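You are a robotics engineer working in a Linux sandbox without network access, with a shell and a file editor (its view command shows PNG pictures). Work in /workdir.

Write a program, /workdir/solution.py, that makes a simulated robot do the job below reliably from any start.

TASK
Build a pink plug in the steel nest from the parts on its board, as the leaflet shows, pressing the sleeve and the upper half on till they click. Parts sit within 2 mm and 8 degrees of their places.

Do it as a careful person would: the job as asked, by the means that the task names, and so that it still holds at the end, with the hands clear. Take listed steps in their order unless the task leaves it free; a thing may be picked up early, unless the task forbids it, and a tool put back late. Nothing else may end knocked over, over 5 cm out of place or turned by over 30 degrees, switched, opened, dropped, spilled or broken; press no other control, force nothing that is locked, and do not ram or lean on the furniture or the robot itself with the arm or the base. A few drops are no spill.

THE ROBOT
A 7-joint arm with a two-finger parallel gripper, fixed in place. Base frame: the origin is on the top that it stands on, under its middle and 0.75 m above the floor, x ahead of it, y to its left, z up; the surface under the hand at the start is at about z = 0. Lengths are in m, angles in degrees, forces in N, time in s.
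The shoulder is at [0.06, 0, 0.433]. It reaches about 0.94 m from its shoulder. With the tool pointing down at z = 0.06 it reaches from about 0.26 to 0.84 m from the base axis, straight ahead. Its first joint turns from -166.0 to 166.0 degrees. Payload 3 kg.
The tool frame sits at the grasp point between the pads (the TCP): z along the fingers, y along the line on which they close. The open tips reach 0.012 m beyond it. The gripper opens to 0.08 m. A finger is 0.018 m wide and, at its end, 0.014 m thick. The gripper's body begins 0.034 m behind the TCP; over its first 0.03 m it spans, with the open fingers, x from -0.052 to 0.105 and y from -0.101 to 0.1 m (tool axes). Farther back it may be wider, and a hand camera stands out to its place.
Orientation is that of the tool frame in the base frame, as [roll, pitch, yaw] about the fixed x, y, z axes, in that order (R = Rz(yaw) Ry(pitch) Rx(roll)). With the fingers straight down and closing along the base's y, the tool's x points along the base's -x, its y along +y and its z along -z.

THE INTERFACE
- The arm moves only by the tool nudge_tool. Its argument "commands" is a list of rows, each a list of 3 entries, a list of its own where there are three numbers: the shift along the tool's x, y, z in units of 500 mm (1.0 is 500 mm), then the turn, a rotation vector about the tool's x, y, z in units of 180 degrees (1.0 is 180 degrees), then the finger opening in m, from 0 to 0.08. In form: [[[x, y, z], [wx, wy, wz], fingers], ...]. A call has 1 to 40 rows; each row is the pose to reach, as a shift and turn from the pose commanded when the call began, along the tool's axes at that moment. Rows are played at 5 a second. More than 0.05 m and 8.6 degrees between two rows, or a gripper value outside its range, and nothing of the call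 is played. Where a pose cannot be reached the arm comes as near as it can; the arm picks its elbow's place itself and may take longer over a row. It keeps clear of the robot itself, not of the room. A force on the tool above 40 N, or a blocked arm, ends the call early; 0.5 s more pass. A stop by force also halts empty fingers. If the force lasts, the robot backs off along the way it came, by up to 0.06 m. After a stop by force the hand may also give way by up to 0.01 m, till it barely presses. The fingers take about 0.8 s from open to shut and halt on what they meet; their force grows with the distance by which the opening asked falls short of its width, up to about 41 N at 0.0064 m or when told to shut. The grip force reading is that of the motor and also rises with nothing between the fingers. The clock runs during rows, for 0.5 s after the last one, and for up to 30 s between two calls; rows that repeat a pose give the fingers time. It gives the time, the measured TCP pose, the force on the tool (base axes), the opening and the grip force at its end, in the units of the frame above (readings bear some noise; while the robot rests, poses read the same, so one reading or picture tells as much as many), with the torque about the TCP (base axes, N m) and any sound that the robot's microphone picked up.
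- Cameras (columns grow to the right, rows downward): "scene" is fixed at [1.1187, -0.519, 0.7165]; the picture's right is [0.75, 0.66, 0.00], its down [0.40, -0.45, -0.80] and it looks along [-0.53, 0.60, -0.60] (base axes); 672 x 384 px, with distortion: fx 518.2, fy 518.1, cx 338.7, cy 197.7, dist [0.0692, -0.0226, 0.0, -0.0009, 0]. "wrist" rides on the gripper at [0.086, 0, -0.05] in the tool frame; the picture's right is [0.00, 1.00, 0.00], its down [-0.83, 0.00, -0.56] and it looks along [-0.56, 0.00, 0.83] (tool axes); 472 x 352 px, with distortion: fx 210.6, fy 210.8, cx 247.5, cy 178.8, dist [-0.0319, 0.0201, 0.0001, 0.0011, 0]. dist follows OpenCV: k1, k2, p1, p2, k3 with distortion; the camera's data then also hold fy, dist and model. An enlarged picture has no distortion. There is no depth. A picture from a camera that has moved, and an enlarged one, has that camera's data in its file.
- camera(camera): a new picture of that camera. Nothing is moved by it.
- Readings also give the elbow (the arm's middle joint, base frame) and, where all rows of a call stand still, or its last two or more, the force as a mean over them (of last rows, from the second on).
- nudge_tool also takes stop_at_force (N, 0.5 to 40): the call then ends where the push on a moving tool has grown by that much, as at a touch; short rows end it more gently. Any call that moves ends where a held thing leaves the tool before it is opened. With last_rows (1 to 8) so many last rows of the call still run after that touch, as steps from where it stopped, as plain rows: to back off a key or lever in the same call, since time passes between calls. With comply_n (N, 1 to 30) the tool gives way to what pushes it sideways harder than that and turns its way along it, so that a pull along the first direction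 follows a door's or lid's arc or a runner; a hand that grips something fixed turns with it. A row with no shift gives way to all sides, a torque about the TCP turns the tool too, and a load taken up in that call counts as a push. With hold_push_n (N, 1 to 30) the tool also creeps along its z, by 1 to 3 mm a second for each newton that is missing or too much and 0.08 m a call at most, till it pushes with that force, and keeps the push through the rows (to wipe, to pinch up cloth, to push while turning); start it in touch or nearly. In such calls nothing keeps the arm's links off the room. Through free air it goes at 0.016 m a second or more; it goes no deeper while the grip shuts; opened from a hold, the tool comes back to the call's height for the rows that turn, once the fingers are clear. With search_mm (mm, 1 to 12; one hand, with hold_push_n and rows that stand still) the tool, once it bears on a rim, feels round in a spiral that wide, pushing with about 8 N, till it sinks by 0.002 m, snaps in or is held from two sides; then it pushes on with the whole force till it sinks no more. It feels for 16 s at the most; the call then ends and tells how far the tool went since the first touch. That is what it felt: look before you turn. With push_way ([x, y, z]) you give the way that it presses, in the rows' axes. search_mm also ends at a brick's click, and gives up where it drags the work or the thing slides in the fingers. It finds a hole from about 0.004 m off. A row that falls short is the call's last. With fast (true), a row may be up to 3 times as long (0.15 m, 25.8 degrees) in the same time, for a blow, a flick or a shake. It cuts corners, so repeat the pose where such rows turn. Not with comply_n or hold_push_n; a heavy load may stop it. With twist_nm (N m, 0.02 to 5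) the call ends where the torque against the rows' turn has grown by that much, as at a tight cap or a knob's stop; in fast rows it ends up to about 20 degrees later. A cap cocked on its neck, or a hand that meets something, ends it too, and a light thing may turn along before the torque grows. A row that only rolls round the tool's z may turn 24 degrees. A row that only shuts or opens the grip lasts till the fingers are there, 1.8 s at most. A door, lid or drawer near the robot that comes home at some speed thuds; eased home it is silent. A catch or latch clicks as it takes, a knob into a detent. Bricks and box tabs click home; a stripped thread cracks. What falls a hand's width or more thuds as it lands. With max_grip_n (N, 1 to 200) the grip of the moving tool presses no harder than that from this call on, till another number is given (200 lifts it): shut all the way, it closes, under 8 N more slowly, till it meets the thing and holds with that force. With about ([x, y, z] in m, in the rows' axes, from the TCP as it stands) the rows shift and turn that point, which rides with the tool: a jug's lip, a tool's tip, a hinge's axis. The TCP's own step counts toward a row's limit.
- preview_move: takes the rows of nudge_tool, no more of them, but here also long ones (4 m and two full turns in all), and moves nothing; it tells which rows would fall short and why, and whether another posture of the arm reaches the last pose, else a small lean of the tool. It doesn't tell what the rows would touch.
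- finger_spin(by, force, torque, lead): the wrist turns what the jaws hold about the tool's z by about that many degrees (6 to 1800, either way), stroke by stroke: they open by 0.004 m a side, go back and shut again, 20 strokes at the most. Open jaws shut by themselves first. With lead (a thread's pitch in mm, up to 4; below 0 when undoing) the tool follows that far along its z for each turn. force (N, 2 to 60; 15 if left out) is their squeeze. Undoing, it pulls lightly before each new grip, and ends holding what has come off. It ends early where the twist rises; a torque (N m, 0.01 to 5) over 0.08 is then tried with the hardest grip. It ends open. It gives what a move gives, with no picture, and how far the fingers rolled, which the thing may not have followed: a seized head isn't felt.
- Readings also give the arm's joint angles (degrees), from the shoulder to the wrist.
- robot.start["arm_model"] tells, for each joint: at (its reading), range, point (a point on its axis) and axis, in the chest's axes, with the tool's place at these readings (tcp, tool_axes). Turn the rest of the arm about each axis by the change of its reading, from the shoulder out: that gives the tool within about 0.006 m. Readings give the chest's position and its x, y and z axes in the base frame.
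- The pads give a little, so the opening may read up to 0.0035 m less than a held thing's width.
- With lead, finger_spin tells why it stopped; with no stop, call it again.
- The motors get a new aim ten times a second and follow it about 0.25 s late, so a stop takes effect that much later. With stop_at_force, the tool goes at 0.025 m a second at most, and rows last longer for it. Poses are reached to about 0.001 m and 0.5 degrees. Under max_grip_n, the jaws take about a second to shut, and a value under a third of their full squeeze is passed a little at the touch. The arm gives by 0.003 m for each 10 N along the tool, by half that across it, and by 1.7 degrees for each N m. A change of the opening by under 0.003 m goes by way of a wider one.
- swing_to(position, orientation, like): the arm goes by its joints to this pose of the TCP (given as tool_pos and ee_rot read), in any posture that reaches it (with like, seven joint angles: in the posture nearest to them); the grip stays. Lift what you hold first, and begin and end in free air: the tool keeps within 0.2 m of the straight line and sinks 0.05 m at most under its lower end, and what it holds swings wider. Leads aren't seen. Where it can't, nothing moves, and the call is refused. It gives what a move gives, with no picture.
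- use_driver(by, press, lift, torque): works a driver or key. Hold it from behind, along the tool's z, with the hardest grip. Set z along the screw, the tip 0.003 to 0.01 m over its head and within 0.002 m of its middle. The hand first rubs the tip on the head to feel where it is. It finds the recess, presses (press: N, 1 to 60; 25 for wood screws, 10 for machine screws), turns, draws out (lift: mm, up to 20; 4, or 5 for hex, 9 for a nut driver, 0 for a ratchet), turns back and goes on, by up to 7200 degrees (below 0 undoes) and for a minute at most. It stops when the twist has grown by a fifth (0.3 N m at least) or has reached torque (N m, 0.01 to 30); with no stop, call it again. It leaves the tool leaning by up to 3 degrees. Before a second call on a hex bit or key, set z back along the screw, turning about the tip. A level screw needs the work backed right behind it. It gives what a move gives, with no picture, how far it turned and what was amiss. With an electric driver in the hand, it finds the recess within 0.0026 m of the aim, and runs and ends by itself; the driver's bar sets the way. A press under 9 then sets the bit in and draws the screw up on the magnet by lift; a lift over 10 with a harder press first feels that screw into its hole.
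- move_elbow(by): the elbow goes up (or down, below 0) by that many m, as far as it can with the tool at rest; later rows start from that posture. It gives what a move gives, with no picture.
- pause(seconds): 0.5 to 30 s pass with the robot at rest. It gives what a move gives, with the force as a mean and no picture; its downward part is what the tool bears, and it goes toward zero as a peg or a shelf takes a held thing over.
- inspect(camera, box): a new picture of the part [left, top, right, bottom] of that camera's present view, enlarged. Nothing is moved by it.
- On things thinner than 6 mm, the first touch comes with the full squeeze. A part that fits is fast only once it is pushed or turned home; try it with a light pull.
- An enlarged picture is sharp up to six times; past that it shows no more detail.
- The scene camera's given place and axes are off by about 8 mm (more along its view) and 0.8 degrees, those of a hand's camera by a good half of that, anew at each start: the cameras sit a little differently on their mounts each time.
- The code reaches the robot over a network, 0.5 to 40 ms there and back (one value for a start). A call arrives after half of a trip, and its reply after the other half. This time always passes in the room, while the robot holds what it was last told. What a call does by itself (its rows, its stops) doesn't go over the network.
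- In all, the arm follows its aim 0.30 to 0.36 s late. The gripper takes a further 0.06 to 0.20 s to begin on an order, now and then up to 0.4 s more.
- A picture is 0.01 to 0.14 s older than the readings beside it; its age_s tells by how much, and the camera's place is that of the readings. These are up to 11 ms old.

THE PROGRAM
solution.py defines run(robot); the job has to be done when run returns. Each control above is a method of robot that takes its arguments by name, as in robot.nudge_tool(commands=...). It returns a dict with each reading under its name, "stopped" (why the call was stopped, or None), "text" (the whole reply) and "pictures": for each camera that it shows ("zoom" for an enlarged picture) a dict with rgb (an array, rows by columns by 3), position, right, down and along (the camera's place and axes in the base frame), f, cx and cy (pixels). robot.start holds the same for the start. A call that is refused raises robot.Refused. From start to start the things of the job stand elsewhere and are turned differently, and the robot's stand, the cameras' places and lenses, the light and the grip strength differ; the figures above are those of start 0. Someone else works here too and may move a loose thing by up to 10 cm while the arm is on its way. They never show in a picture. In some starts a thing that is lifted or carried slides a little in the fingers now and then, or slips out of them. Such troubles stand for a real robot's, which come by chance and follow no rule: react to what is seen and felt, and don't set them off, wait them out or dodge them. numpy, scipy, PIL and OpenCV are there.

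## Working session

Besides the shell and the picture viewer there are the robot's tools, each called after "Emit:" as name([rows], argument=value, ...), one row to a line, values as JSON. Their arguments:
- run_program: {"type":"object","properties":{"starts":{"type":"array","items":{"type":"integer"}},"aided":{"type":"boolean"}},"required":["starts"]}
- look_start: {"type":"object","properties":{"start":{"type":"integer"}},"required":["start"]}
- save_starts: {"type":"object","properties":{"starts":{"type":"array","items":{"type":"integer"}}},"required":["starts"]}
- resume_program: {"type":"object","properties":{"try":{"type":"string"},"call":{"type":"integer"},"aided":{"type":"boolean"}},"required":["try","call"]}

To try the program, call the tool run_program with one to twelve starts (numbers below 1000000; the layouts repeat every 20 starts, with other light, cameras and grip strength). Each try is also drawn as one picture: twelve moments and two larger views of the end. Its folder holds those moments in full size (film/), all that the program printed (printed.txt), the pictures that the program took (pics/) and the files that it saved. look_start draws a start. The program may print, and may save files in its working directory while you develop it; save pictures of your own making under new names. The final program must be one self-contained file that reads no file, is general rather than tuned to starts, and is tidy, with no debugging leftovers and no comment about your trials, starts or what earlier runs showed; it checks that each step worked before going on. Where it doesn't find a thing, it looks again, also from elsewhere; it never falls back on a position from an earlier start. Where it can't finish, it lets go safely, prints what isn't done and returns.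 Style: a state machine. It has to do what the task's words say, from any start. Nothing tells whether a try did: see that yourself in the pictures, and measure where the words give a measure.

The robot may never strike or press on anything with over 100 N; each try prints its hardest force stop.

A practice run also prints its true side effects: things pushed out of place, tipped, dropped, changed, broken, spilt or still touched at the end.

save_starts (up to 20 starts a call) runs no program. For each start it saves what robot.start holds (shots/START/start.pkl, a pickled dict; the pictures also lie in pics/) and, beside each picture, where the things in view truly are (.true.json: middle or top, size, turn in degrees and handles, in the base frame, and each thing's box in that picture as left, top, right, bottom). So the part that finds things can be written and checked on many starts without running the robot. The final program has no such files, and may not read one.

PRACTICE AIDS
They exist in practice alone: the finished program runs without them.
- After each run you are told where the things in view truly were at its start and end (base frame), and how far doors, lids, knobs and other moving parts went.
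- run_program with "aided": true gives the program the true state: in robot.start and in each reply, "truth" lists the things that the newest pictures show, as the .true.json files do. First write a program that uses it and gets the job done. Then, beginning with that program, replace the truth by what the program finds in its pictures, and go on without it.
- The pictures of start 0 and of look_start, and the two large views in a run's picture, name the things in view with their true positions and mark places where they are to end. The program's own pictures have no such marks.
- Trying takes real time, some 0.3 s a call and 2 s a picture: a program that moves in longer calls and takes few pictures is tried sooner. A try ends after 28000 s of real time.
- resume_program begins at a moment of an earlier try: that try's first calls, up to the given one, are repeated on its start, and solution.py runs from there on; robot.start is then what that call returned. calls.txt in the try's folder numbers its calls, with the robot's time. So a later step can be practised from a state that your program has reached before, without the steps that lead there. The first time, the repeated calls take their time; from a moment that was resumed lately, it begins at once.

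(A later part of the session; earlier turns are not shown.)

```bash
cd /workdir && cat src/c_fit.py src/d_arm.py
```

```text
# ---------------------------------------------------------------- pictures and edge fitting

EDGE_FLOOR, EDGE_HALF = 0.025, 0.08     # contrasts at which an edge begins to count, and counts half
READING_NOISE = (0.13, 0.13, 0.13, 0.03, 0.03, 0.03)
SEEN, SURE = 0.55, 0.7                  # shares of its edges that a thing must show

Match = namedtuple("Match", "score T support")
score_of = itemgetter(0)


class Guess:
    """A pose to be fitted, and how far it may be off along and about its own axes (0 holds it fixed)."""

    def __init__(self, T, slack=(0, 0, 0, 0, 0, 0)):
        self.T = T.copy()
        self.prior = T.copy()
        self.slack = np.array(slack, float)


class View:
    """A picture with the camera pose that came with it."""

    def __init__(self, picture):
        self.rgb = picture["rgb"].astype(np.float32) / 255
        self.image = cv2.GaussianBlur(np.sqrt(self.rgb + 0.01), (0, 0), 0.7)
        self.size = np.array(self.rgb.shape[1::-1])
        self.focal = np.array([picture["f"], picture.get("fy", picture["f"])])
        self.centre = np.array([picture["cx"], picture["cy"]])
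        self.dist = picture.get("dist", np.zeros(5))
        axes = np.array([picture["right"], picture["down"], picture["along"]]).T
        self.given = np.eye(4)
        self.given[:3, :3] = Rotation.from_matrix(axes).as_matrix()
        self.given[:3, 3] = 1000 * np.array(picture["position"])
        self.jitter = Guess(np.eye(4), READING_NOISE)

    def camera(self, mount_error):
        return self.given @ mount_error @ self.jitter.T

    def tool(self, mount_error):
        return self.camera(mount_error) @ inv(MOUNT @ mount_error)

    def pixels(self, points):
        """Projects points given in the camera's frame."""
        depth = np.maximum(points[..., 2], 1.0)
        x, y = points[..., 0] / depth, points[..., 1] / depth
        k1, k2, p1, p2, k3 = self.dist
        r2 = np.minimum(x * x + y * y, 4.0)
        k = 1 + r2 * (k1 + r2 * (k2 + r2 * k3))
        bent = (x * k + 2 * p1 * x * y + p2 * (r2 + 2 * x * x), y * k + p1 * (r2 + 2 * y * y) + 2 * p2 * x * y)
        return np.stack(bent, -1) * self.focal + self.centre

    def shows(self, uv, margin=3):
        return ((uv > margin) & (uv < self.size - 1 - margin)).all(-1)

    def sample(self, image, uv):
        uv = uv.astype(np.float32)
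        return cv2.remap(image, uv[..., 0], uv[..., 1], cv2.INTER_LINEAR, borderMode=cv2.BORDER_REPLICATE)

    def on_plane(self, image, plane, half, cell):
        """Redraws the image on the x-y plane of a pose in the camera's frame; also tells which cells it covers."""
        ticks = np.arange(-half, half + 1) * cell
        points = move(plane, np.stack([*np.meshgrid(ticks, ticks), np.zeros((len(ticks),) * 2)], -1))
        uv = self.pixels(points)
        seen = self.shows(uv, 1) & (points[..., 2] > 10)
        if seen.any():
            image = cv2.GaussianBlur(image, (0, 0), max(0.3, 0.4 * cell * self.focal[0] / np.median(points[seen, 2])))
        return self.sample(image, uv), seen

    def edge_offsets(self, uv, normal, width):
        """For each point, the offset along its normal to the likeliest edge, and that edge's weight."""
        reach = int(2.5 * width) + 3
        steps = np.arange(-reach, reach + 1)
        line = uv[:, None] + steps[None, :, None] * normal[:, None]
        tangent = normal[:, None, ::-1] * (1, -1)
        profile = sum(self.sample(self.image, line + t * tangent) for t in (-1.5, 0, 1.5)) / 3
        slope = np.linalg.norm(profile[:, 2:] - profile[:, :-2], axis=2)
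        left, mid, right = slope[:, :-2], slope[:, 1:-1], slope[:, 2:]
        peak = (mid > left) & (mid >= right) & (mid > EDGE_FLOOR)
        offset = steps[2:-2] + 0.5 * (left - right) / np.minimum(left - 2 * mid + right, -1e-6)
        weight = peak * mid / (mid + EDGE_HALF) * np.exp(-0.5 * (offset / width) ** 2)
        rows, best = np.arange(len(uv)), weight.argmax(1)
        return np.where(weight[rows, best] > 0, offset[rows, best], 0), weight[rows, best]


class Sighting:
    """A shape in a view. Its pose is in the base frame, or in the tool's if it rides with the hand.
    Hiders are the shapes that may stand in front of it, with their poses in the base frame."""

    def __init__(self, view, shape, guess, in_hand=False, hiders=()):
        self.view, self.shape, self.guess, self.in_hand, self.hiders = view, shape, guess, in_hand, hiders
        self.point = self.along = np.zeros((0, 3))

    def frame(self, mount_error):
        """The frame of its pose, seen from the camera."""
        return inv(MOUNT @ mount_error if self.in_hand else self.view.camera(mount_error))

    def select(self, mount_error, clip=True):
        """Chooses the edge points that are in sight."""
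        T = self.frame(mount_error) @ self.guess.T
        index = self.shape.edges_seen_from(inv(T)[:3, 3])
        points = move(T, self.shape.point[index])
        keep = (points[:, 2] > 10) & (self.view.shows(self.view.pixels(points)) | (not clip))
        for shape, place in self.hiders:
            local = inv(place) @ self.view.camera(mount_error)
            keep[keep] = ~shape.hides(local[:3, 3], move(local, points[keep]), grow=0.15)
        self.point, self.along = self.shape.point[index[keep]], self.shape.along[index[keep]]

    def measure(self, mount_error, width_mm):
        """Edge offsets, their weights, and their derivatives by the shape's pose and by the camera's."""
        T = self.frame(mount_error) @ self.guess.T
        q = move(T, self.point)
        uv = self.view.pixels(q)
        tangent = self.view.pixels(q + 0.05 * self.along @ T[:3, :3].T) - uv
        normal = unit(tangent)[:, ::-1] * (1, -1)
        grad = np.stack([np.sum((self.view.pixels(q + 0.01 * e) - uv) * normal, 1) for e in np.eye(3)], 1) / 0.01
        scale = self.view.focal[0] / max(10.0, np.median(q[:, 2]))
        offset, weight = self.view.edge_offsets(uv, normal, max(0.9, width_mm * scale))
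        weight *= np.minimum(1, np.linalg.norm(tangent, axis=1) / (0.025 * scale))
        local = grad @ T[:3, :3]
        by_pose = np.c_[local, np.radians(np.cross(self.point, local))]
        by_camera = -np.c_[grad, np.radians(np.cross(q, grad))]
        return offset, weight, by_pose, by_camera

    def support(self, mount_error):
        """The share of the expected edge points that lie on an edge of the picture."""
        self.select(mount_error)
        if len(self.point) < 25:
            return 0.0
        return float(np.mean(self.measure(mount_error, 0.15)[1] > 0.15))


def fit(sightings, mount, widths=(0.8, 0.5, 0.3, 0.15), jitter=False):
    """Moves the guesses until the shapes' edges meet those of the pictures. The mount error is a guess too;
    with jitter, each view's own pose may give by the noise of its reading."""
    guesses = [mount] + [s.guess for s in sightings] + [s.view.jitter for s in sightings if jitter]
    guesses = list({id(g): g for g in guesses}.values())
    columns = {id(g): 6 * i + np.arange(6) for i, g in enumerate(guesses)}
    slack = np.concatenate([g.slack for g in guesses])
    free = slack > 0
    pull = 1 / slack[free] ** 2
    for width in widths:
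        for s in sightings:
            s.select(mount.T)
        for _ in range(3):
            H, b = np.zeros((len(slack), len(slack))), np.zeros(len(slack))
            for s in sightings:
                if len(s.point) < 5:
                    continue
                offset, weight, by_pose, by_camera = s.measure(mount.T, width)
                J = np.zeros((len(offset), len(slack)))
                J[:, columns[id(mount)]], J[:, columns[id(s.guess)]] = by_camera, by_pose
                if jitter and not s.in_hand:
                    J[:, columns[id(s.view.jitter)]] = by_camera
                weight = weight * 0.1 * min(1, 0.3 / width) ** 2
                H += J.T @ (J * weight[:, None])
                b += J.T @ (weight * offset)
            drift = [inv(g.prior) @ g.T for g in guesses]
            drift = np.concatenate([np.r_[d[:3, 3], rotvec_of(d)] for d in drift])
            step = np.zeros(len(slack))
            step[free] = np.linalg.solve(H[np.ix_(free, free)] + np.diag(pull), b[free] - pull * drift[free])
            for g, d in zip(guesses, step.reshape(-1, 6)):
                g.T = g.T @ pose(d[:3], d[3:])


def slide(sighting, mount_error, trials, plane, reach, cell):
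    """Slides the shape, from each trial pose, over a plane through its middle, by up to reach either way.
    Returns the score and the pose of each trial's best match."""
    view = sighting.view
    plane_seen = sighting.frame(mount_error) @ plane
    eye = inv(plane_seen)[:3, 3]

    def cast(points):
        return (eye + (points - eye) * eye[2] / (eye[2] - points[:, 2:]))[:, :2] / cell

    stencils = []
    for T in trials:
        trial = Sighting(view, sighting.shape, Guess(T), sighting.in_hand, sighting.hiders)
        trial.select(mount_error, clip=False)
        spots = cast(move(inv(plane) @ T, trial.point))
        ahead = cast(move(inv(plane) @ T, trial.point + 0.05 * trial.along)) - spots
        stencils.append((spots, 2 * np.arctan2(ahead[:, 1], ahead[:, 0])))
    radius = min(250, int(max(np.abs(spots).max(initial=0) for spots, _ in stencils)) + 2)
    steps = int(reach / cell)
    image, seen = view.on_plane(view.image, plane_seen, radius + steps, cell)
    gx, gy = cv2.Scharr(image, -1, 1, 0) / 16, cv2.Scharr(image, -1, 0, 1) / 16
    field = np.dstack([np.sum(gy * gy - gx * gx, 2), np.sum(-2 * gx * gy, 2)])
    strength = np.sqrt(np.linalg.norm(field, axis=2, keepdims=True)) + 1e-6
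    field = cv2.GaussianBlur(field * seen[..., None] / (strength * (strength + EDGE_HALF)), (0, 0), 0.8)
    found = []
    for T, (spots, angle) in zip(trials, stencils):
        stencil = np.zeros((2 * radius + 1, 2 * radius + 1, 2), np.float32)
        cols, rows = np.clip(np.round(spots).astype(int) + radius, 0, 2 * radius).T
        np.add.at(stencil, (rows, cols), np.c_[np.cos(angle), np.sin(angle)] / max(len(angle), 50))
        _, score, _, (col, row) = cv2.minMaxLoc(cv2.matchTemplate(field.astype(np.float32), stencil, cv2.TM_CCORR))
        found.append((score, plane @ flat((col - steps) * cell, (row - steps) * cell) @ inv(plane) @ T))
    return found


def slide_together(views, mount_error, shape, trials, reach, cell):
    """Slides the shape in several views, and puts each trial where their lines of sight meet."""
    start = move(trials[0], shape.middle)
    eyes = np.array([view.camera(mount_error)[:3, 3] for view in views]) - start
    slides = [slide(Sighting(view, shape, None), mount_error, trials, pose(start), reach, cell) for view in views]
    found = []
    for T, matches in zip(trials, zip(*slides)):
        sights = unit(np.array([move(P, shape.middle) for _, P in matches]) - start - eyes)
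        across = np.eye(3) - sights[:, :, None] * sights[:, None]
        shift = np.linalg.solve(across.sum(0) + 1e-3 * np.eye(3), np.einsum("vij,vj->i", across, eyes))
        miss = np.linalg.norm(np.einsum("vij,vj->vi", across, shift - eyes))
        found.append((sum(score for score, _ in matches) - 0.03 * miss, pose(shift) @ T))
    return found


def lying(shape, rests, spot):
    """The shape with its middle on the spot, in each of its rests and turned every way."""
    return [flat(*spot, yaw) @ rest @ pose(-shape.middle) for rest in rests for yaw in range(0, 360, 10)]


def identify(views, mount_error, shape, rests, spot, hiders):
    """The match in which the shape, lying near the spot, explains the views best.
    What the hiders cover counts half as missing, so that a known thing is not taken for the shape."""
    def fitted(T):
        guess = Guess(T, (4, 4, 4, 15, 15, 15))
        whole = [Sighting(view, shape, guess) for view in views]
        fit(whole, Guess(mount_error), (1.5, 0.8, 0.5, 0.3, 0.15), jitter=True)
        shown = [Sighting(view, shape, guess, hiders=hiders) for view in views]
        hits = sum(s.support(mount_error) * len(s.point) for s in shown)
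        count = max(1, sum(len(s.point) for s in whole + shown) / 2)
        return Match(hits - 0.35 * count, guess.T, hits / count)

    def leaning(T, step):
        leans = [turned(T, (step * x, step * y, 0), shape.middle) for x, y in product(range(-2, 3), repeat=2)]
        return best_of(slide_together(views, mount_error, shape, leans, 4, 0.4), 2)

    best = Match(-np.inf, None, 0)
    for height in (0, 12, 24):
        trials = lying(shape, rests, spot + (0, 0, height))
        seeds = best_of(slide_together(views, mount_error, shape, trials, 20, 0.6), 6, angle=40)
        best = max([best] + [fitted(T) for seed in seeds for T in (seed, leaning(seed, 15)[0])], key=score_of)
        overturned = turned(best.T, 180 * best.T[:3, 1], shape.middle)
        best = max([best] + [fitted(T) for T in leaning(best.T, 5) + leaning(overturned, 5)], key=score_of)
        if best.support > SURE:
            break
    return best


def yellow_spots(view, mount_error, plane, reach):
    """Where on the plane small things lie that are yellower than what is round them, and by how much."""
    _, green, blue = np.moveaxis(view.rgb, 2, 0)
    tint, seen = view.on_plane((green - blue) / (green + blue + 0.3), inv(view.camera(mount_error)) @ plane, reach, 1.0)
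    tint = cv2.GaussianBlur(cv2.morphologyEx(tint, cv2.MORPH_TOPHAT, np.ones((15, 15))), (0, 0), 1.5)
    peaks = np.argwhere((tint == cv2.dilate(tint, np.ones((9, 9)))) & (tint > 0.07) & seen)
    return [(tint[row, col], plane @ flat(col - reach, row - reach)) for row, col in peaks]


def board_candidates(view, cell=4.0):
    """Where a wooden board with a steel plate in its middle may lie on the dark cloth, with scores."""
    middle, half, radius = flat(350, 0, BOARD_THICK), int(850 / cell), int(215 / cell)
    red, green, blue = np.moveaxis(view.rgb + 0.02, 2, 0)
    total = red + green + blue
    wood = np.clip((green - blue) / total, -0.02, 0.09) - 1.5 * np.clip((red - green) / total - 0.12, 0, 0.06)
    image, seen = view.on_plane(wood.astype(np.float32), inv(view.given) @ middle, half, cell)
    seen = seen.astype(np.float32)
    image *= seen
    x, y = np.meshgrid(*[np.arange(-radius, radius + 1) * cell] * 2)
    found = []
    for yaw in range(-90, 90, 5):
        u, v = np.abs(move(flat(yaw=-yaw), np.dstack([x, y, 0 * x]))[..., :2]).transpose(2, 0, 1)
        area = ((u < 185) & (v < 100)).astype(np.float32)
        board = ((u < 160) & (v < 75) & ((u > 52) | (v > 42))).astype(np.float32)
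        n, nb, s, ss, sb = (cv2.matchTemplate(a, b, cv2.TM_CCORR) for a, b in (
            (seen, area), (seen, board), (image, area), (image * image, area), (image, board)))
        n = np.maximum(n, 1)
        spread = np.maximum(ss - s * s / n, 1e-4 * n) * np.maximum(nb - nb * nb / n, 1)
        score = (sb - s * nb / n) / np.sqrt(spread) * n / area.sum()
        _, best, _, (col, row) = cv2.minMaxLoc(score)
        found.append((best, middle @ flat((col + radius - half) * cell, (row + radius - half) * cell, 0, yaw)))
    return found


def best_of(found, count=1, distance=np.inf, angle=0.0):
    """The best poses of (score, pose) pairs, leaving out those within the distance and the angle of a better one."""
    kept = []
    for _, T in sorted(found, key=score_of, reverse=True):
        if len(kept) < count and not any(alike(other, T, distance, angle) for other in kept):
            kept.append(T)
    return kept
# ---------------------------------------------------------------- the arm and its hand camera

GIVE = 8    # near the work the tool yields to pushes of over so many newtons


class Trouble(Exception):
    """A step did not work."""


def heading(T):
    """The hand's yaw against the direction from the robot to it, within the range that the wrist has."""
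    return (yaw_of(T @ FLIP) - np.degrees(np.arctan2(T[1, 3], T[0, 3])) + 150) % 360 - 150


def between(start, ends, step):
    """Poses on the straight ways through the ends, near enough to each other to be rows."""
    poses = []
    for start, end in zip([start, *ends], ends):
        shift, turn = end[:3, 3] - start[:3, 3], rotvec_of(end @ inv(start))
        count = int(np.ceil(max(np.linalg.norm(shift) / step, np.linalg.norm(turn) / 8, 1)))
        poses += [pose(s * shift) @ turned(start, s * turn) for s in np.arange(1, count + 1) / count]
    return poses


def route(start, targets):
    """The targets, with a waypoint added where the wrist has to turn the long way round."""
    poses = [start]
    for end in targets:
        turn = heading(end) - heading(poses[-1])
        if abs(turn) > 120 and angle_of(end @ inv(poses[-1])) > 10:
            poses.append(pose((end - poses[-1])[:3, 3] / 2) @ turned(poses[-1], (0, 0, turn / 2)))
        poses.append(end)
    return poses[1:]


def strained(tool, amount):
    """The pose nearer to the robot and leaning more, so that it is harder to reach."""
    inward = -8 * amount * unit(tool[:3, 3] * (1, 1, 0))
    return pose(inward) @ turned(tool, 12 * amount * np.cross((0, 0, -1), tool[:3, 2]))


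class Arm:
    """Moves the tool to poses in the base frame and takes enlarged pictures with the hand camera."""

    def __init__(self, robot):
        self.robot = robot
        self.lens = View(robot.start["pictures"]["wrist"])
        self.mount = Guess(np.eye(4), (5, 5, 5, 0.6, 0.6, 0.6))
        self.opening = 80.0
        self.offsets = []
        self.clicked = False
        self.read(robot.start)
        self.aim, self.doubt = self.T, 0.1

    def read(self, reply):
        self.reading = pose(1000 * np.array(reply["tool_pos"]))
        self.reading[:3, :3] = Rotation.from_euler("xyz", reply["ee_rot"], degrees=True).as_matrix()
        self.gap = 1000 * reply["finger_gap"]
        self.force = np.array(reply.get("mean force", reply["ft_force"]))
        self.short = any(name.startswith("out of reach") for name in reply)
        for sound in re.findall("snap|click|pop", str(reply.get("heard"))):
            self.clicked = sound != "pop"

    @property
    def T(self):
        """The tool's pose, in the frame that the hand camera's places are given in."""
        return pose(np.mean(self.offsets[-12:], 0) if self.offsets else (0, 0, 0)) @ self.reading

    @property
    def M(self):
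        """How the hand camera sits on its mount."""
        return self.mount.T

    def rows(self, poses):
        steps = [inv(self.aim) @ T for T in poses]
        return [[list(T[:3, 3] / 500), list(rotvec_of(T) / 180), self.opening / 1000] for T in steps]

    def reaches(self, *targets):
        return not self.robot.preview_move(commands=self.rows(route(self.aim, targets))).get("would fall short")

    def play(self, poses, give=GIVE, **options):
        """Plays rows and tells why they were stopped, if they were. With give, the tool yields to a harder push.
        The arm lands within a millimetre of its aim, so the aim is filtered from the readings."""
        if give:
            options["comply_n"] = give
        way = inv(self.aim) @ poses[-1]
        reply = self.robot.nudge_tool(commands=self.rows(poses), **options)
        self.read(reply)
        self.aim = poses[-1].copy()
        self.doubt += 1e-4 * (way[:3, 3] @ way[:3, 3] + angle_of(way) ** 2) + 0.003
        miss = inv(self.aim) @ self.T
        if reply["stopped"] or self.short:
            self.aim, self.doubt = self.T, 0.3
        elif np.linalg.norm(self.force) < 1.5:
            if np.linalg.norm(miss[:3, 3]) > (3 if give else 9):
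                self.aim, self.doubt = self.T, 10.0
            else:
                gain = self.doubt / (self.doubt + (0.1 if give else 3.0))
                self.aim = self.aim @ pose(gain * miss[:3, 3], gain * rotvec_of(miss))
                self.doubt *= 1 - gain
        return reply["stopped"]

    def go(self, *targets, step=30.0, give=GIVE):
        """Moves through free air. Where its joints or its own body hold the arm up, it goes on in short rows,
        and at last without give, as it then keeps clear of itself."""
        way, halts = between(self.aim, route(self.aim, targets), step), 0
        while way:
            rows = way[:38]
            stopped = self.play(rows + rows[-1:] * 2, give if halts < 3 else 0)
            misses = [np.linalg.norm((T - self.T)[:3, 3]) + angle_of(inv(T) @ self.T) for T in rows]
            if halts < 5 and ("robot's body" in stopped if stopped else self.short):
                way = between(self.aim, way[min(np.argmin(misses) + 1, len(way) - 1):], 7)
                halts += 3 if stopped else 1
            elif stopped or misses[-1] > 14:
                raise Trouble(stopped or "the arm fell short")
            else:
                way = way[38:]

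    def feel(self, target, step, force):
        """Moves toward the target till the tool meets something."""
        self.play(between(self.aim, [target], step) + [target] * 2, stop_at_force=force)

    def settle(self, target, slack):
        """Comes down on the target again and again, till the tool rests within the slack along its own axes."""
        for attempt in range(10):
            hop = pose(move(flat(yaw=137 * attempt), (0.8, 0, 4)))
            way = [hop @ target, raised(target, 2), target] if attempt else [target, target]
            self.play(between(self.aim, way, 10) + [target])
            if (np.abs(inv(target) @ self.T)[:3, 3] < slack).all():
                break

    def feel_round(self):
        """Feels round in a small spiral, with a light push, till what the fingers hold sinks in."""
        self.play([self.aim] * 3, give=0, hold_push_n=8, search_mm=3)

    def grip(self, opening, **options):
        self.opening = float(opening)
        self.play([self.aim] * 3, **options)

    def look(self, point, radius):
        """An enlarged picture of the ball with this radius round the point."""
        seen = move(inv(self.T @ MOUNT @ self.M), point)
        size = self.lens.size
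        half = size / 2 * np.clip(2 * radius * self.lens.focal[0] / max(seen[2], 1) / size[1], 1 / 6, 0.98)
        middle = np.clip(self.lens.pixels(seen), half, size - half)
        box = [int(round(v)) for v in (*(middle - half), *(middle + half))]
        view = View(self.robot.inspect(camera="wrist", box=box)["pictures"]["zoom"])
        self.offsets.append((view.given @ inv(MOUNT))[:3, 3] - self.reading[:3, 3])
        return view

    def fingers(self, view):
        """The fingers as hiders in a view."""
        return [(FINGER, view.tool(self.M) @ F) for F in finger_poses(self.gap)]
```

```bash
cd /workdir && cat src/e_plan.py
```

```text
# ---------------------------------------------------------------- the parts and how to take hold of them

# The line in the part that the fingers close along, the point between them, the width there, how far the tips reach
# beyond that point, and how high over its seat the part may be let go (below 0: it cannot be put in so).
Hold = namedtuple("Hold", "axis centre width bite leeway", defaults=(0, -1))
Grasp = namedtuple("Grasp", "cost tool hold opening direct")

ACROSS, ALONG, UPRIGHT = np.eye(3)
LOWER_HOLDS = [Hold(ACROSS, (0, 4, RIM / 2), 27.3, 2.45, 2.0), Hold(ALONG, (0, 0, RIM / 2), 42.7, -1.0, 10.5)]
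UPPER_HOLDS = [Hold(ACROSS, (0, 4, RIM / 2), 27.3, 2.45, 1.0), Hold(ALONG, (0, 0, RIM / 2), 42.7, -1.0, 2.5)]
PIN_HOLDS = [Hold(ALONG, (0, 0.2, 5.82), 29.0, 1.3, 2.3), Hold(ACROSS, (0, -10.3, 3.3), 5.8),
             Hold(UPRIGHT, (0, -10.3, 4.8), 9.6), Hold(UPRIGHT, (0, 2, 5.82), 6.4),
             *(Hold((x, 0, 0.855), (0, -10.3, 4.5), 10.5) for x in (0.518, -0.518))]
SLEEVE_HOLDS = [Hold(ALONG, (0, 0, 0), 23.0, -1.8, 2.0),
                *(Hold((x, 0, z), (0, 0, 0), 9.8) for x, z in ring(1, 12)[[0, 1, -1]])]
PIN_DROOP = pose(rotvec=(-7, 0, 0))


def rolled(*angles):
    return [pose(rotvec=(0, angle, 0)) for angle in angles]


@dataclass(eq=False)
class Part:
    """A part of the plug, and how far the work on it has come."""

    name: str
    shape: Shape
    home: np.ndarray            # its place on the board, in the nest's frame
    seat: np.ndarray            # its place in the plug, in the lower half's frame
    rests: list                 # the ways in which it can lie, the right one first
    holds: list
    grip: float
    lift: float                 # how high over the seat it is lined up
    slack: tuple                # and how closely
    force: float = 3            # the hardest press on it
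    clicks: bool = False
    play: tuple = (1.4, 4)      # how far off its seat, and how much turned, it still sits in it
    twins: tuple = (np.eye(4),)     # the turns that leave it the same
    T: np.ndarray = None        # its pose when last seen on the table
    held: np.ndarray = None     # its pose in the tool frame while the fingers hold it
    hold: Hold = None
    at_home: bool = True
    pushed: bool = False
    clicked: bool = False
    seated: bool = False
    troubles: int = 0
    grasps: int = 0
    misses: tuple = ()          # the tool's poses in the grasps that failed

    def righted(self, T, up):
        """Of the poses that are the same as T, the one whose z points most nearly that way."""
        return max((T @ twin for twin in self.twins), key=lambda P: P[:3, 2] @ up)


def kit():
    """The parts in the leaflet's order."""
    pin_rests = [PIN_DROOP @ roll for roll in rolled(0, 90, -90)] + rolled(180)
    pins = [Part(f"{which} pin", PIN, flat(x, -34.9, STAND_HIGH), flat(side * POCKET_X, 22.2, 2.1), pin_rests,
                 PIN_HOLDS, grip=15, lift=lift, slack=(0.17, 0.4, 0.7), play=(1.4, 12))
            for which, x, side, lift in (("first", 96, 1, 5), ("second", 138, -1, 6))]
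    lower = Part("lower half", LOWER, flat(-115, -26.4, STAND_HIGH), np.eye(4), rolled(0, 35, -35, 180),
                 LOWER_HOLDS, grip=20, lift=17, slack=(0.4, 0.4, 1.0))
    sleeve = Part("sleeve", SLEEVE, flat(115, 34.2, 14.75), flat(0, -28.8, RIM), rolled(0),
                  SLEEVE_HOLDS, grip=15, lift=7, slack=(0.4, 0.25, 0.7), force=15, clicks=True, play=(2.5, 8),
                  twins=rolled(0, 90, 180, 270))
    upper = Part("upper half", UPPER, flat(-115, 38.4, STAND_HIGH + RIM) @ FLIP, flat(0, 0, 2 * RIM) @ FLIP,
                 rolled(180, 145, -145, 0), UPPER_HOLDS, grip=20, lift=8, slack=(0.3, 0.3, 0.7), force=28, clicks=True,
                 play=(2, 5))
    return [lower, *pins, sleeve, upper]


def grid(xs, ys, zs):
    return np.array(list(product(xs, ys, zs)), float)


FINGER_POINTS = np.vstack([FINGER.point[::3], grid(np.linspace(-4.5, 4.5, 6), np.linspace(0, 14.3, 9), [TIP])])
BODY_POINTS = np.vstack([grid(np.linspace(-52, 105, 42), np.linspace(-101, 100, 52), [-34]),
                         grid([-52, 105], np.linspace(-101, 100, 26), np.linspace(-100, -40, 7)),
                         prism(ring(52), -270, -200)])
FAR_END = 195.0     # the leaflet stands beyond the board's far end; no part of the hand goes farther than this
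TURN_END = 35.0     # the hand is free to turn as far out as this


def hand_points(*gaps):
    return np.vstack([BODY_POINTS] + [move(F, FINGER_POINTS) for gap in gaps for F in finger_poses(gap)])


class Relief:
    """How high things stand on each spot of the board and round it."""

    CELL, HALF = 0.5, 360

    def __init__(self, board, things, margin):
        self.board, self.frame = board, inv(board)
        self.height = np.full((int(2 * self.HALF / self.CELL) + 1,) * 2, -BOARD_THICK, np.float32)
        pieces = [move(self.frame @ T, piece) for shape, T in things for piece in shape.pieces]
        for piece in sorted(pieces, key=lambda p: p[:, 2].max()):
            cv2.fillConvexPoly(self.height, cv2.convexHull(self.cells(piece)), float(piece[:, 2].max()))
        size = 2 * int(margin / self.CELL) + 1
        self.height = cv2.dilate(self.height, np.ones((size, size), np.uint8))

    def cells(self, points):
        return np.round((np.clip(points[:, :2], -self.HALF, self.HALF) + self.HALF) / self.CELL).astype(np.int32)

    def gaps(self, T, points):
        """How far each point of something with this pose could go down."""
        points = move(self.frame @ T, points)
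        cols, rows = self.cells(points).T
        return points[:, 2] - self.height[rows, cols]

    def overhang(self, tool):
        return move(self.frame @ tool, BODY_POINTS)[:, 0].max() - FAR_END

    def allows(self, tool):
        return self.overhang(tool) < 0 and -135 < heading(tool) < 195


def bite_of(held, hold):
    """How far the finger tips reach beyond the less well covered of the hold's two ends."""
    ends = move(held, np.array(hold.centre) + np.outer((1, -1), hold.axis) * hold.width / 2)
    return np.min(np.interp(np.abs(ends[:, 0]), (4.5, 7.55, 8.8), (TIP, 10.95, 0)) - ends[:, 2])


def stand_off(held, hold, seat, relief):
    """How high over its seat the held part is when the fingers come to rest on something."""
    return max(0.0, -relief.gaps(seat @ inv(held), hand_points(hold.width, hold.width + 6)).min())


def insertable(held, hold, seat, relief):
    """Tells whether a part can be put on its seat as it is held."""
    tool = seat @ inv(held)
    return (abs(held[1, :3] @ hold.axis) > 0.995 and tilt_of(tool @ FLIP) < 24 and relief.allows(tool)
            and stand_off(held, hold, seat, relief) <= hold.leeway)


def hand_frames(part, T, hold):
    """Frames of the hand at the hold's centre, and what each costs for leaning or for closing askew."""
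    axis, centre = T[:3, :3] @ hold.axis, move(T, hold.centre)
    slope = np.degrees(np.arcsin(min(1, abs(axis[2]))))
    if slope > 45:
        return
    for side, share in product((1, -1), (1, 0.6, 0) if slope > 2 else (1,)):
        y = unit(side * axis * (1, 1, share))
        z = unit(y[2] * y - (0, 0, 1))
        level = framed(np.cross(y, z), z, centre)
        down = (inv(level) @ T @ inv(part.home))[:3, 2] * -1
        own = np.degrees(np.arctan2(down[0], down[2]))
        for lean in {-20, -10, 0, 10, 20, 30, 40, float(np.clip(own, -20, 40))}:
            yield level @ rolled(lean)[0], abs(lean) / 20 + abs(lean - own) / 8 + slope * (1 - share) / 4


def grasps(part, T, seat, wide, tight):
    """The ways to take the part from where it lies, the best first."""
    found = []
    for rank, hold in enumerate(part.holds):
        hands = {spare: hand_points(hold.width, hold.width + spare) for spare in (10, 5)}
        for frame, cost in hand_frames(part, T, hold):
            if not wide.allows(frame):
                continue
            cost += abs(heading(frame) - 20) / 100 + 3 * rank + max(0, wide.overhang(frame) + 25) / 12
            for shift, spare in product((0, 4, -4), hands):
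                extra = abs(shift) / 3 + (10 - spare) / 3
                tool = frame @ flat(shift, 0, hold.bite - TIP)
                if (not shift and insertable(inv(tool) @ T, hold, seat, tight)
                        and wide.gaps(tool, hands[spare]).min() > 0.8):
                    found.append(Grasp(cost + extra, tool, hold, hold.width + spare, True))
                tool = frame @ flat(shift, 0, 3.5 - TIP)
                room = wide.gaps(tool, hands[spare]).min()
                bite = bite_of(inv(raised(tool, max(0, -room))) @ T, hold)
                if bite > 0.2:
                    tool = raised(tool, max(0, np.clip(bite - 1.5, -0.7, 0.9) - room))
                    found.append(Grasp(20 + cost + extra - min(bite, 3), tool, hold, hold.width + spare, False))
    return sorted(found, key=lambda g: g.cost)


def places(part, stands, wide):
    """Poses of the hand in which the held part may be let go, with the part's pose after that; the best first."""
    rest = part.rests[0]
    rest = flat(z=-move(rest, part.shape.corners)[:, 2].min()) @ rest
    apron = np.vstack([part.shape.point[::8] + shift for shift in grid((-2, 2), (-2, 2), [0])])
    apron = move(rest, apron) * (1, 1, 0)
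    spots = [(0.0, wide.board @ stand, False) for stand in stands]
    for x, y, yaw in product(range(-140, 141, 4), range(-52, 53, 4), range(0, 360, 45)):
        spot = wide.board @ flat(x, y, 0, yaw)
        if np.abs(wide.gaps(spot, apron)).max() < 0.5:
            spots.append((5 + abs(x) / 50 + (yaw != 0), spot @ rest, True))
    hand = hand_points(part.hold.width, part.hold.width + 6)
    found = []
    for cost, P, may_lean in spots:
        lean = rotvec_of(P @ inv(part.held) @ FLIP @ flat(yaw=-yaw_of(P @ inv(part.held) @ FLIP)))
        angle = np.linalg.norm(lean)
        for left in {0.0, min(angle, 10), min(angle, 20), angle} if may_lean and angle > 20 else {0.0}:
            leaning = turned(P, -left * unit(lean), part.shape.middle)
            if may_lean:
                leaning = raised(leaning, -wide.gaps(leaning, part.shape.corners).min())
            tool = leaning @ inv(part.held)
            if angle - left < 62 and wide.allows(tool):
                drop = max(0.0, 0.8 - wide.gaps(tool, hand).min())
                if drop < (40 if may_lean else 1.5):
                    found.append((cost + drop + (left / 2 if left <= 20 else 60), raised(tool, drop), P))
    return sorted(found, key=lambda f: f[0])
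```

```bash
cd /workdir && cat src/f_job.py
```

```text
# ---------------------------------------------------------------- the job, as a state machine

LOWER_SEAT = flat(0, -1.52, NEST_FLOOR)
LOOKOUT = pose((440, 0, 380), (0, 25, 0)) @ FLIP     # from here the hand camera overlooks the table
TRAVEL = 42.0       # the hand and its load travel at least this high over the board
GLIMPSED = 0.45     # the share of its edges that a partly covered or shaded thing must show
LEVEL, LOOSE = (2, 2, 0.5, 0.2, 0.2, 3), (1, 1, 1, 2, 2, 2)     # slacks of guesses
STILL, FLUSH, ROCKING = (1, 1, 0.3, 0.3, 0.3, 2), (1, 1, 0, 0, 0, 2), (1, 1, 0.3, 0.5, 3, 2)
TILES = [np.array(tile) for tile in product((0, -120, 120, -230), (0, -130, 130))]
MAX_TROUBLES, MAX_GRASPS = 10, 12      # for each part


class Job:
    """Each state is a method that returns the name of the next state."""

    def __init__(self, robot):
        self.robot, self.arm = robot, Arm(robot)
        self.parts = kit()
        self.lower = self.part = self.parts[0]
        self.nest = self.seat_seen = None
        self.surveyed = False

    # ------------------------------------------------------------ what is known

    def things(self):
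        """The shapes on the table, but for the part in work, with their poses."""
        return [(BOARD, self.nest), (NEST, self.nest)] + [(p.shape, p.T) for p in self.parts if p is not self.part]

    def relief(self, margin):
        return Relief(self.nest, self.things(), margin)

    def seat(self):
        return (self.nest @ LOWER_SEAT if self.part is self.lower else self.lower.T) @ self.part.seat

    def near_seat(self, distance, angle):
        return alike(self.seat(), self.part.T, distance, angle)

    def turn_to(self, part):
        """Makes this the part in work. Each part keeps what was last heard of it."""
        self.part.clicked = self.arm.clicked
        self.part, self.arm.clicked = part, part.clicked

    def base(self):
        """The shape that the part is lined up with, and its pose."""
        return (NEST, self.nest) if self.part.shape in (LOWER, UPPER) else (LOWER, self.lower.T)

    def hiders(self, view, shape, T):
        """What may stand between the camera and a shape with this pose."""
        near = [(other, P) for other, P in self.things()
                if other is BOARD or (other is not shape or shape is PIN) and np.linalg.norm((P - T)[:2, 3]) < 75]
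        if self.part.held is not None:
            near.append((self.part.shape, view.tool(self.arm.M) @ self.part.held))
        return near + self.arm.fingers(view)

    # ------------------------------------------------------------ seeing

    def see(self, view, shape, T, slack, reach=0.0, more_hiders=()):
        """The pose of a thing that lies within reach of T, and its support."""
        M = self.arm.M
        sighting = Sighting(view, shape, Guess(T, slack), hiders=self.hiders(view, shape, T) + list(more_hiders))
        if reach:
            trials = [turned(T, (0, 0, yaw), shape.middle) for yaw in range(-9, 10, 3)]
            best, = best_of(slide(sighting, M, trials, pose(move(T, shape.middle)), reach, 0.4))
            sighting.guess = Guess(best, slack)
        fit([sighting], Guess(M))
        return sighting.guess.T, sighting.support(M)

    def see_nest(self, T):
        """The pose of the nest, if it lies near T and either way round, and its support."""
        arm = self.arm
        trials = [T @ flat(yaw=yaw + half) for yaw in range(-10, 11, 2) for half in (0, 180)]
        T, = best_of(slide(Sighting(arm.look(T[:3, 3], 110), NEST, None), arm.M, trials, T @ flat(z=14), 50, 1.0))
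        sighting = Sighting(arm.look(T[:3, 3], 80), NEST, Guess(T, (5, 5, 3, 0.2, 0.2, 3)))
        fit([sighting], Guess(arm.M), (2, 1, 0.5))
        return sighting.guess.T, sighting.support(arm.M)

    def see_part(self, radius, reach):
        """Measures anew where the part lies, and tells whether it is there."""
        part = self.part
        view = self.arm.look(move(part.T, part.shape.middle), radius)
        T, support = self.see(view, part.shape, part.T, LEVEL if part.at_home else LOOSE, reach)
        if support > SEEN:
            part.T = T
        return support > SEEN

    def see_held(self, view):
        """Measures anew how the part sits in the fingers, in which it may have slid."""
        arm, part = self.arm, self.part
        self.check_grip()
        hiders = arm.fingers(view) + [(NEST, self.nest)]
        sightings = [Sighting(view, part.shape, Guess(part.held, (0.7, 0.7, 0.7, 2, 2, 2)), True, hiders)]
        middle = move(part.held, part.shape.middle)
        trials = [turned(part.held, (0, lean, 0), part.shape.middle) for lean in range(-24, 25, 6)]
        for T in best_of(slide(sightings[0], arm.M, trials, facing_camera(middle), 7, 0.3), 2):
            sightings.append(Sighting(view, part.shape, Guess(T, (3, 3, 3, 5, 5, 5)), True, hiders))
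        for sighting in sightings:
            fit([sighting], Guess(arm.M))
        supports = [s.support(arm.M) + 0.05 * (s is sightings[0]) for s in sightings]
        if max(supports) < SEEN:
            raise Trouble("it is not seen between the fingers")
        part.held = part.righted(sightings[np.argmax(supports)].guess.T, (0, 0, -1))

    def holds(self):
        return self.part.held is not None and abs(self.arm.gap - self.part.hold.width) < 3

    def check_grip(self):
        if not self.holds():
            raise Trouble("the fingers do not hold it")

    def sits(self):
        """Looks whether the part is on its seat, in doubt from two more sides."""
        part, seat = self.part, self.seat()
        shape, place = self.base()
        for side in (0, -40, 40):
            if side:
                self.look_from(seat[:3, 3], (0, side, 55))
            view = self.arm.look(move(seat, part.shape.middle), 32)
            expected = self.see(view, shape, place, STILL, 3, [(part.shape, seat)])[0] @ inv(place) @ seat
            T, support = self.see(view, part.shape, expected, ROCKING, 2)
            part.T = seat @ inv(expected) @ T
            if support > SEEN and self.near_seat(*part.play):
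                return True
        return False

    def follow_lower(self):
        """Measures anew where the lower half lies in the nest, which leaves it some play."""
        view = self.arm.look(self.lower.T[:3, 3], 40)
        nest, nest_support = self.see(view, NEST, self.nest, STILL, 3)
        T, support = self.see(view, LOWER, nest @ LOWER_SEAT, FLUSH, 2)
        if min(nest_support, support) > SEEN:
            shift = self.nest @ inv(nest) @ T @ inv(self.lower.T)
            for part in self.parts:
                part.T = shift @ part.T if part.seated else part.T

    def spots(self, tile, known):
        """Where on this tile of the table something like the part shows, known things aside; the likeliest first."""
        arm, shape = self.arm, self.part.shape
        view = arm.look(tile[:3, 3], 100)
        if shape in (LOWER, UPPER):
            trials = lying(shape, self.part.rests, tile[:3, 3])
            found = slide(Sighting(view, shape, None), arm.M, trials, tile, 75, 0.9)
            found = [(score, pose(move(T, shape.middle))) for score, T in found if score > 0.2]
        else:
            found = yellow_spots(view, arm.M, tile, 80)
        eye = view.camera(arm.M)[:3, 3]
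        for other, P in known:
            found = [(score, T) for score, T in found
                     if not other.hides(move(inv(P), eye), move(inv(P), [1.1 * T[:3, 3] - 0.1 * eye]), 2).any()]
        return [T[:3, 3] for T in best_of(found, 3, 12, 180)]

    # ------------------------------------------------------------ moving

    def over(self, tool):
        """The pose straight above, at the height for travel."""
        points = hand_points(self.arm.opening)
        if self.part.held is not None:
            points = np.vstack([points, move(self.part.held, self.part.shape.corners)])
        return raised(tool, max(0.0, TRAVEL - move(inv(self.nest) @ tool, points)[:, 2].min()))

    def way_over(self, tool):
        """The waypoints to the place over the pose. The hand turns only where it is well clear of the leaflet."""
        way = [self.over(self.arm.aim), self.over(tool)]
        if angle_of(inv(way[0]) @ way[1]) > 15:
            way[1:1] = [pose(self.nest[:3, 0] * min(0, TURN_END - (inv(self.nest) @ T)[0, 3])) @ T for T in way]
        return way

    def gets_to(self, tool, *onward, spare=1):
        """Tells whether the arm gets down to the pose, with some reach to spare, and on from there."""
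        harder = [strained(T, spare) for T in (self.over(tool), raised(tool, -3))]
        return self.arm.reaches(*self.way_over(tool), *harder, tool, *onward)

    def rise(self):
        arm = self.arm
        arm.go(raised(arm.aim, 8), step=4)
        arm.go(self.over(arm.aim))

    def look_from(self, spot, offset):
        """Takes the hand to this offset from the spot, or as near to there as it can and may go."""
        x, y = move(inv(self.nest), spot)[:2] + offset[:2]
        for shift in range(0, 200, 30):
            tool = self.nest @ flat(min(x + shift, 115), np.clip(y, -90, 90), offset[2]) @ FLIP
            if self.gets_to(tool, spare=2):
                return self.arm.go(*self.way_over(tool))

    def let_go(self):
        self.part.T = self.arm.T @ self.part.held
        self.arm.grip(self.part.hold.width + 6)
        self.part.held = None
        self.rise()

    def press(self, limit):
        """Presses down in steps, till it clicks or the force has reached the limit."""
        arm, clicked = self.arm, self.arm.clicked
        for _ in range(int(limit / 2.5) + 3):
            if arm.clicked > clicked or arm.force[2] > limit:
                break
            arm.play([raised(arm.aim, -1)] * 3, give=30)

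    def choose_grasp(self):
        """The best grasp within reach. One that has failed counts as worse."""
        part, seat = self.part, self.seat()
        found = grasps(part, part.T, seat, self.relief(1.0), self.relief(0.5))
        found.sort(key=lambda grasp: grasp.cost + 10 * sum(alike(grasp.tool, T, 10, 6) for T in part.misses))
        for spare in (1, 0):
            out_of_reach = []
            for grasp in found:
                if not any(alike(grasp.tool, T, 30, 6) for T in out_of_reach):
                    last = seat @ inv(part.T) @ grasp.tool
                    onward = [self.over(grasp.tool), self.over(last), last] if grasp.direct else []
                    if self.gets_to(grasp.tool, *onward, spare=spare):
                        return grasp
                    out_of_reach.append(grasp.tool)
        raise Trouble("the hand cannot get at it")

    def fits_in(self):
        """Tells whether the part can go on its seat as it is held."""
        part, seat = self.part, self.seat()
        tool = seat @ inv(part.held)
        return insertable(part.held, part.hold, seat, self.relief(0.5)) and self.arm.reaches(*self.way_over(tool), tool)

    def is_in(self):
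        """Tells whether the held part has clicked, or is deep enough to be let go."""
        self.check_grip()
        return self.arm.clicked or (self.arm.T @ self.part.held - self.seat_seen)[2, 3] < self.part.hold.leeway + 1

    def onward(self):
        """The state to go on with. A part in the fingers gets a second try and a new grip by turns."""
        if self.part.held is None:
            return "approach"
        return "carry" if self.part.troubles % 2 else "set_down"

    # ------------------------------------------------------------ states

    def survey(self):
        """Looks for the board from high up, in one direction after the other, and for the nest on it."""
        arm = self.arm
        arm.go(raised(arm.aim, max(0, 305 - arm.aim[2, 3])), give=0)
        ahead = np.clip(np.degrees(np.arctan2(arm.aim[1, 3], arm.aim[0, 3])), -55, 55)
        for bearing in (ahead, 0, 55, -55):
            arm.go(flat(yaw=bearing) @ LOOKOUT, give=0)
            view = View(self.robot.camera(camera="wrist")["pictures"]["wrist"])
            for board in best_of(board_candidates(view), 3, 60, 180):
                board, support = self.see_nest(board)
                above = board @ flat(0, 0, 296, 180 * (not -90 < heading(board @ FLIP) < 90)) @ FLIP
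                if support > GLIMPSED and arm.reaches(above):
                    arm.go(above, give=0)
                    nest, support = self.see_nest(board)
                    if support > SEEN:
                        self.place_nest(nest)
                        return "calibrate"
        raise Trouble("the nest is not seen")

    def place_nest(self, T):
        old, self.nest = self.nest, T
        for part in self.parts:
            part.T = T @ (part.home if old is None else inv(old) @ part.T)

    def calibrate(self):
        """Finds out how the hand camera sits, from its pictures of the fingers and of the nest from three sides."""
        arm = self.arm
        nest, sightings = Guess(self.nest, (5, 5, 3, 0.2, 0.2, 3)), []
        if self.part.held is None:
            arm.opening = 30.0
        for yaw in (0, -90, 90):
            tool = nest.T @ flat(0, 0, 80, yaw) @ flat(20) @ FLIP
            if yaw and not arm.reaches(tool):
                continue
            arm.go(tool, give=GIVE * bool(yaw))
            if not sightings:
                pair = Shape([move(F, piece) for F in finger_poses(arm.gap) for piece in FINGER.pieces])
                sightings.append(Sighting(arm.look(arm.T[:3, 3], 28), pair, Guess(np.eye(4)), True))
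                shift, = best_of(slide(sightings[0], arm.M, [np.eye(4)], facing_camera(pair.middle), 14, 0.3))
                arm.mount.T = inv(MOUNT) @ inv(shift) @ MOUNT @ arm.M
                fit(sightings, arm.mount, (1.2, 0.8, 0.5, 0.3, 0.15))
            view = arm.look(move(nest.T, (0, 0, 25)), 40)
            rough = Sighting(view, NEST, None, hiders=arm.fingers(view))
            trials = [nest.T @ flat(yaw=turn) for turn in (-1.5, 0, 1.5)]
            T, = best_of(slide(rough, arm.M, trials, nest.T @ flat(z=25), 12, 0.5))
            rough.guess = Guess(T, (2, 2, 2, 0.3, 0.3, 1))
            fit([rough], Guess(arm.M), (1, 0.5, 0.3))
            camera = view.given @ arm.M
            view.jitter.T = inv(camera) @ nest.T @ inv(rough.guess.T) @ camera
            sightings.append(Sighting(view, NEST, nest, hiders=rough.hiders))
            nest.prior = nest.T.copy()
            fit(sightings, arm.mount, (0.5, 0.3, 0.15), jitter=True)
        if min(s.support(arm.M) for s in sightings[1:]) < GLIMPSED:
            raise Trouble("the nest is not where it was seen")
        self.place_nest(nest.T)
        self.surveyed = True
        return self.onward()

    def approach(self):
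        """Goes over the part and looks whether it is there."""
        if not self.part.at_home:
            return "search"
        grasp = self.choose_grasp()
        self.arm.opening = grasp.opening
        self.arm.go(*self.way_over(grasp.tool))
        return "grasp" if self.see_part(32, 8) else "search"

    def search(self):
        """Looks for the part where it was last, then all over the board and beside it, then from another side."""
        arm, part = self.arm, self.part
        arm.opening = 80.0
        last = move(inv(self.nest) @ part.T, part.shape.middle)[:2]
        self.look_from(self.nest[:3, 3], (60, 0, 150))
        self.surveyed = self.see(arm.look(self.nest[:3, 3], 70), NEST, self.nest, LEVEL, 3)[1] > GLIMPSED
        if not self.surveyed:
            raise Trouble("the nest is not where it was seen")
        at_home = [(TAG, self.nest)] + [(p.shape, p.T) for p in self.parts if p.at_home and p is not part]
        best, tried = Match(0, None, 0), []
        for offset, known in (((30, 0, 190), at_home), ((110, 70, 190), [])):
            for x, y in [last] + sorted(TILES, key=lambda tile: np.linalg.norm(tile - last)):
                tile = self.nest @ flat(x, y, 6)
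                self.look_from(tile[:3, 3], offset)
                for spot in self.spots(tile, known):
                    if best.support < SURE and all(np.linalg.norm(spot - other) > 10 for other in tried):
                        tried.append(spot)
                        best = max(best, self.examine(spot), key=score_of)
                if best.support > SURE:
                    break
            if best.support > 0.5:
                part.T, part.at_home = part.righted(best.T, (0, 0, 1)), False
                if self.near_seat(3.5, 15) and not part.pushed:
                    return "push_home"
                return "review" if np.linalg.norm((part.T - self.nest)[:2, 3]) > 45 else "grasp"
        raise Trouble("it is not found")

    def examine(self, spot):
        """Fits the part to pictures of the spot from three sides."""
        arm, part, views = self.arm, self.part, []
        for offset in ((80, 0, 80), (10, -60, 80), (10, 60, 80)):
            self.look_from(spot, offset)
            views.append(arm.look(spot, 40))
        return identify(views, arm.M, part.shape, part.rests, spot, self.things())

    def review(self):
        """Looks whether the parts put in before are still in place, and goes back to the first that is not."""
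        last = self.part
        for part in self.parts[:self.parts.index(last)]:
            self.turn_to(part)
            self.look_from(self.seat()[:3, 3], (0, 0, 45))
            part.seated = self.sits()
            if not part.seated:
                raise Trouble("it is no longer in its place")
        self.turn_to(last)
        return "grasp"

    def grasp(self):
        arm, part = self.arm, self.part
        part.grasps += 1
        if part.grasps > MAX_GRASPS:
            return "give_up"
        grasp = self.choose_grasp()
        held = inv(grasp.tool) @ part.T
        part.misses += (grasp.tool,)
        arm.opening = grasp.opening
        arm.go(*self.way_over(grasp.tool))
        arm.go(raised(grasp.tool, 10), step=10)
        if not self.see_part(26, 3) and part.at_home:
            raise Trouble("it is no longer there")
        tool = part.T @ inv(held)
        arm.go(raised(tool, 9), step=4)
        arm.feel(tool, 1.0, 3)
        if (arm.T - tool)[2, 3] > 2.5:
            raise Trouble("a finger met something")
        if grasp.direct:
            arm.settle(tool, (0.7, 0.7, 0.35))
        arm.grip(0, max_grip_n=part.grip)
        part.held, part.hold = inv(arm.T) @ part.T, grasp.hold
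        part.held[1, 3] -= move(part.held, grasp.hold.centre)[1]
        part.at_home = part.pushed = False
        self.check_grip()
        part.misses = ()
        arm.clicked &= part.clicks and self.near_seat(5, 25)
        if arm.clicked:
            self.let_go()
            return "check"
        self.rise()
        return "carry"

    def carry(self):
        """Takes the part over its seat, if it is held so that it can go in."""
        arm, part, seat = self.arm, self.part, self.seat()
        self.see_held(arm.look(move(arm.T @ part.held, part.shape.middle), 26))
        if not self.fits_in():
            return "set_down"
        arm.go(*self.way_over(seat @ inv(part.held)))
        self.check_grip()
        shape, place = self.base()
        view = arm.look(move(place, (0, 0, shape.corners[:, 2].max())), 40)
        found, support = self.see(view, shape, place, LEVEL, 5)
        if support < GLIMPSED:
            self.surveyed = self.see(view, NEST, self.nest, LEVEL, 5)[1] > GLIMPSED
            raise Trouble("its seat is not seen")
        self.seat_seen = found @ inv(place) @ seat
        return "align"

    def set_down(self):
        """Lays the part on its stand or on the board, so that it can be taken anew."""
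        arm, part = self.arm, self.part
        wide, tight, seat = self.relief(1.0), self.relief(0.5), self.seat()
        stands = [other.home for other in self.parts if other.shape is part.shape and not other.at_home]
        verdicts = {}
        for _, tool, P in places(part, stands, self.relief(2.5))[:400]:
            if P.tobytes() not in verdicts:
                direct = [g.tool for g in grasps(part, P, seat, wide, tight) if g.direct and g.cost < 5]
                verdicts[P.tobytes()] = any(self.gets_to(T) for T in direct[:2])
            if verdicts[P.tobytes()] and self.gets_to(tool):
                arm.go(*self.way_over(tool))
                self.check_grip()
                arm.go(raised(tool, 8), step=10)
                arm.feel(raised(tool, -0.7), 0.6, 3)
                self.let_go()
                return "search"
        raise Trouble("there is no place to lay it")

    def align(self):
        """Lines the part up over its seat, by pictures that show both."""
        arm, part = self.arm, self.part
        shape, place = self.base()
        seat_on_base, planned = inv(place) @ self.seat(), part.held
        arm.go(raised(self.seat_seen, part.lift) @ inv(part.held), step=6)
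        for _ in range(5):
            view = arm.look(move(arm.T @ part.held, part.shape.middle) - (0, 0, part.lift / 2), 26 + part.lift / 3)
            self.see_held(view)
            if angle_of(inv(planned) @ part.held) > 3 and not self.fits_in():
                return "set_down"
            found, support = self.see(view, shape, self.seat_seen @ inv(seat_on_base), (1, 1, 0.2, 0, 0, 1))
            if support < GLIMPSED:
                raise Trouble("its seat is not seen")
            self.seat_seen = found @ seat_on_base
            step = inv(view.tool(arm.M)) @ raised(self.seat_seen, part.lift) @ inv(part.held)
            if (np.abs(step[:3, 3]) < part.slack).all() and angle_of(step) < 0.8:
                break
            arm.settle(arm.T @ step, part.slack)
        return "insert"

    def insert(self):
        arm, part = self.arm, self.part
        arm.feel(raised(arm.aim, -part.lift - 1.5), 0.6, 3)
        self.check_grip()
        if not arm.clicked:
            self.press(1.5)
        if not self.is_in() and part.shape in (LOWER, UPPER):
            arm.feel_round()
        if not self.is_in():
            raise Trouble("it does not go in")
        self.let_go()
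        return "push_home" if part.shape is UPPER or (part.clicks and not arm.clicked) else "check"

    def push_home(self):
        """Presses on the part with the shut fingers."""
        arm, part = self.arm, self.part
        x, y, _ = move(part.T, part.shape.middle)
        tool = flat(x, y, move(part.T, part.shape.corners)[:, 2].max() + TIP, yaw_of(arm.aim @ FLIP)) @ FLIP
        arm.grip(0)
        arm.go(*self.way_over(tool))
        arm.go(raised(tool, 4), step=10)
        arm.feel(raised(tool, -2), 0.6, 3)
        self.press(min(10, part.force) if arm.clicked else part.force)
        part.pushed = True
        self.rise()
        arm.grip(36)
        return "check"

    def check(self):
        """Makes sure that the part sits in its place, and goes on to the next."""
        part = self.part
        part.seated = self.sits() and (self.arm.clicked or not part.clicks)
        if not part.seated:
            raise Trouble("it does not sit in its place")
        self.turn_to(next((other for other in self.parts if not other.seated), part))
        if self.part.seated:
            return "leave"
        self.follow_lower()
        return "approach"

    def recover(self):
        """Rises clear after a step that failed, and goes on from what the fingers hold."""
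        arm, part = self.arm, self.part
        part.troubles += 1
        if part.troubles > MAX_TROUBLES:
            return "give_up"
        if self.nest is None:
            return "survey"
        if part.held is not None and not self.holds():
            part.T, part.held = pose(((part.T + arm.T) / 2)[:3, 3]), None
            arm.opening = min(80.0, arm.gap + 6)
        self.rise()
        return self.onward() if self.surveyed else "survey"

    def give_up(self):
        """Tells what is not done, and lays down what the fingers hold."""
        arm = self.arm
        print("Not in place:", ", ".join(part.name for part in self.parts if not part.seated))
        if self.holds():
            free = (tool for _, tool, _ in places(self.part, [], self.relief(1.0))[:200:10] if self.gets_to(tool))
            arm.go(*self.way_over(next(free, arm.aim)))
            arm.feel(raised(arm.aim, -TRAVEL - BOARD_THICK - 2), 1.5, 3)
            self.let_go()
        return "leave"

    def leave(self):
        self.arm.go(raised(self.arm.aim, 80), give=0)
        return None


def run(robot):
    job = Job(robot)
    state = "survey"
    while state:
        try:
            state = getattr(job, state)()
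        except (Trouble, robot.Refused) as trouble:
            print(f"{job.part.name}, {state}: {trouble}")
            state = None if state in ("give_up", "leave") else "recover"
```

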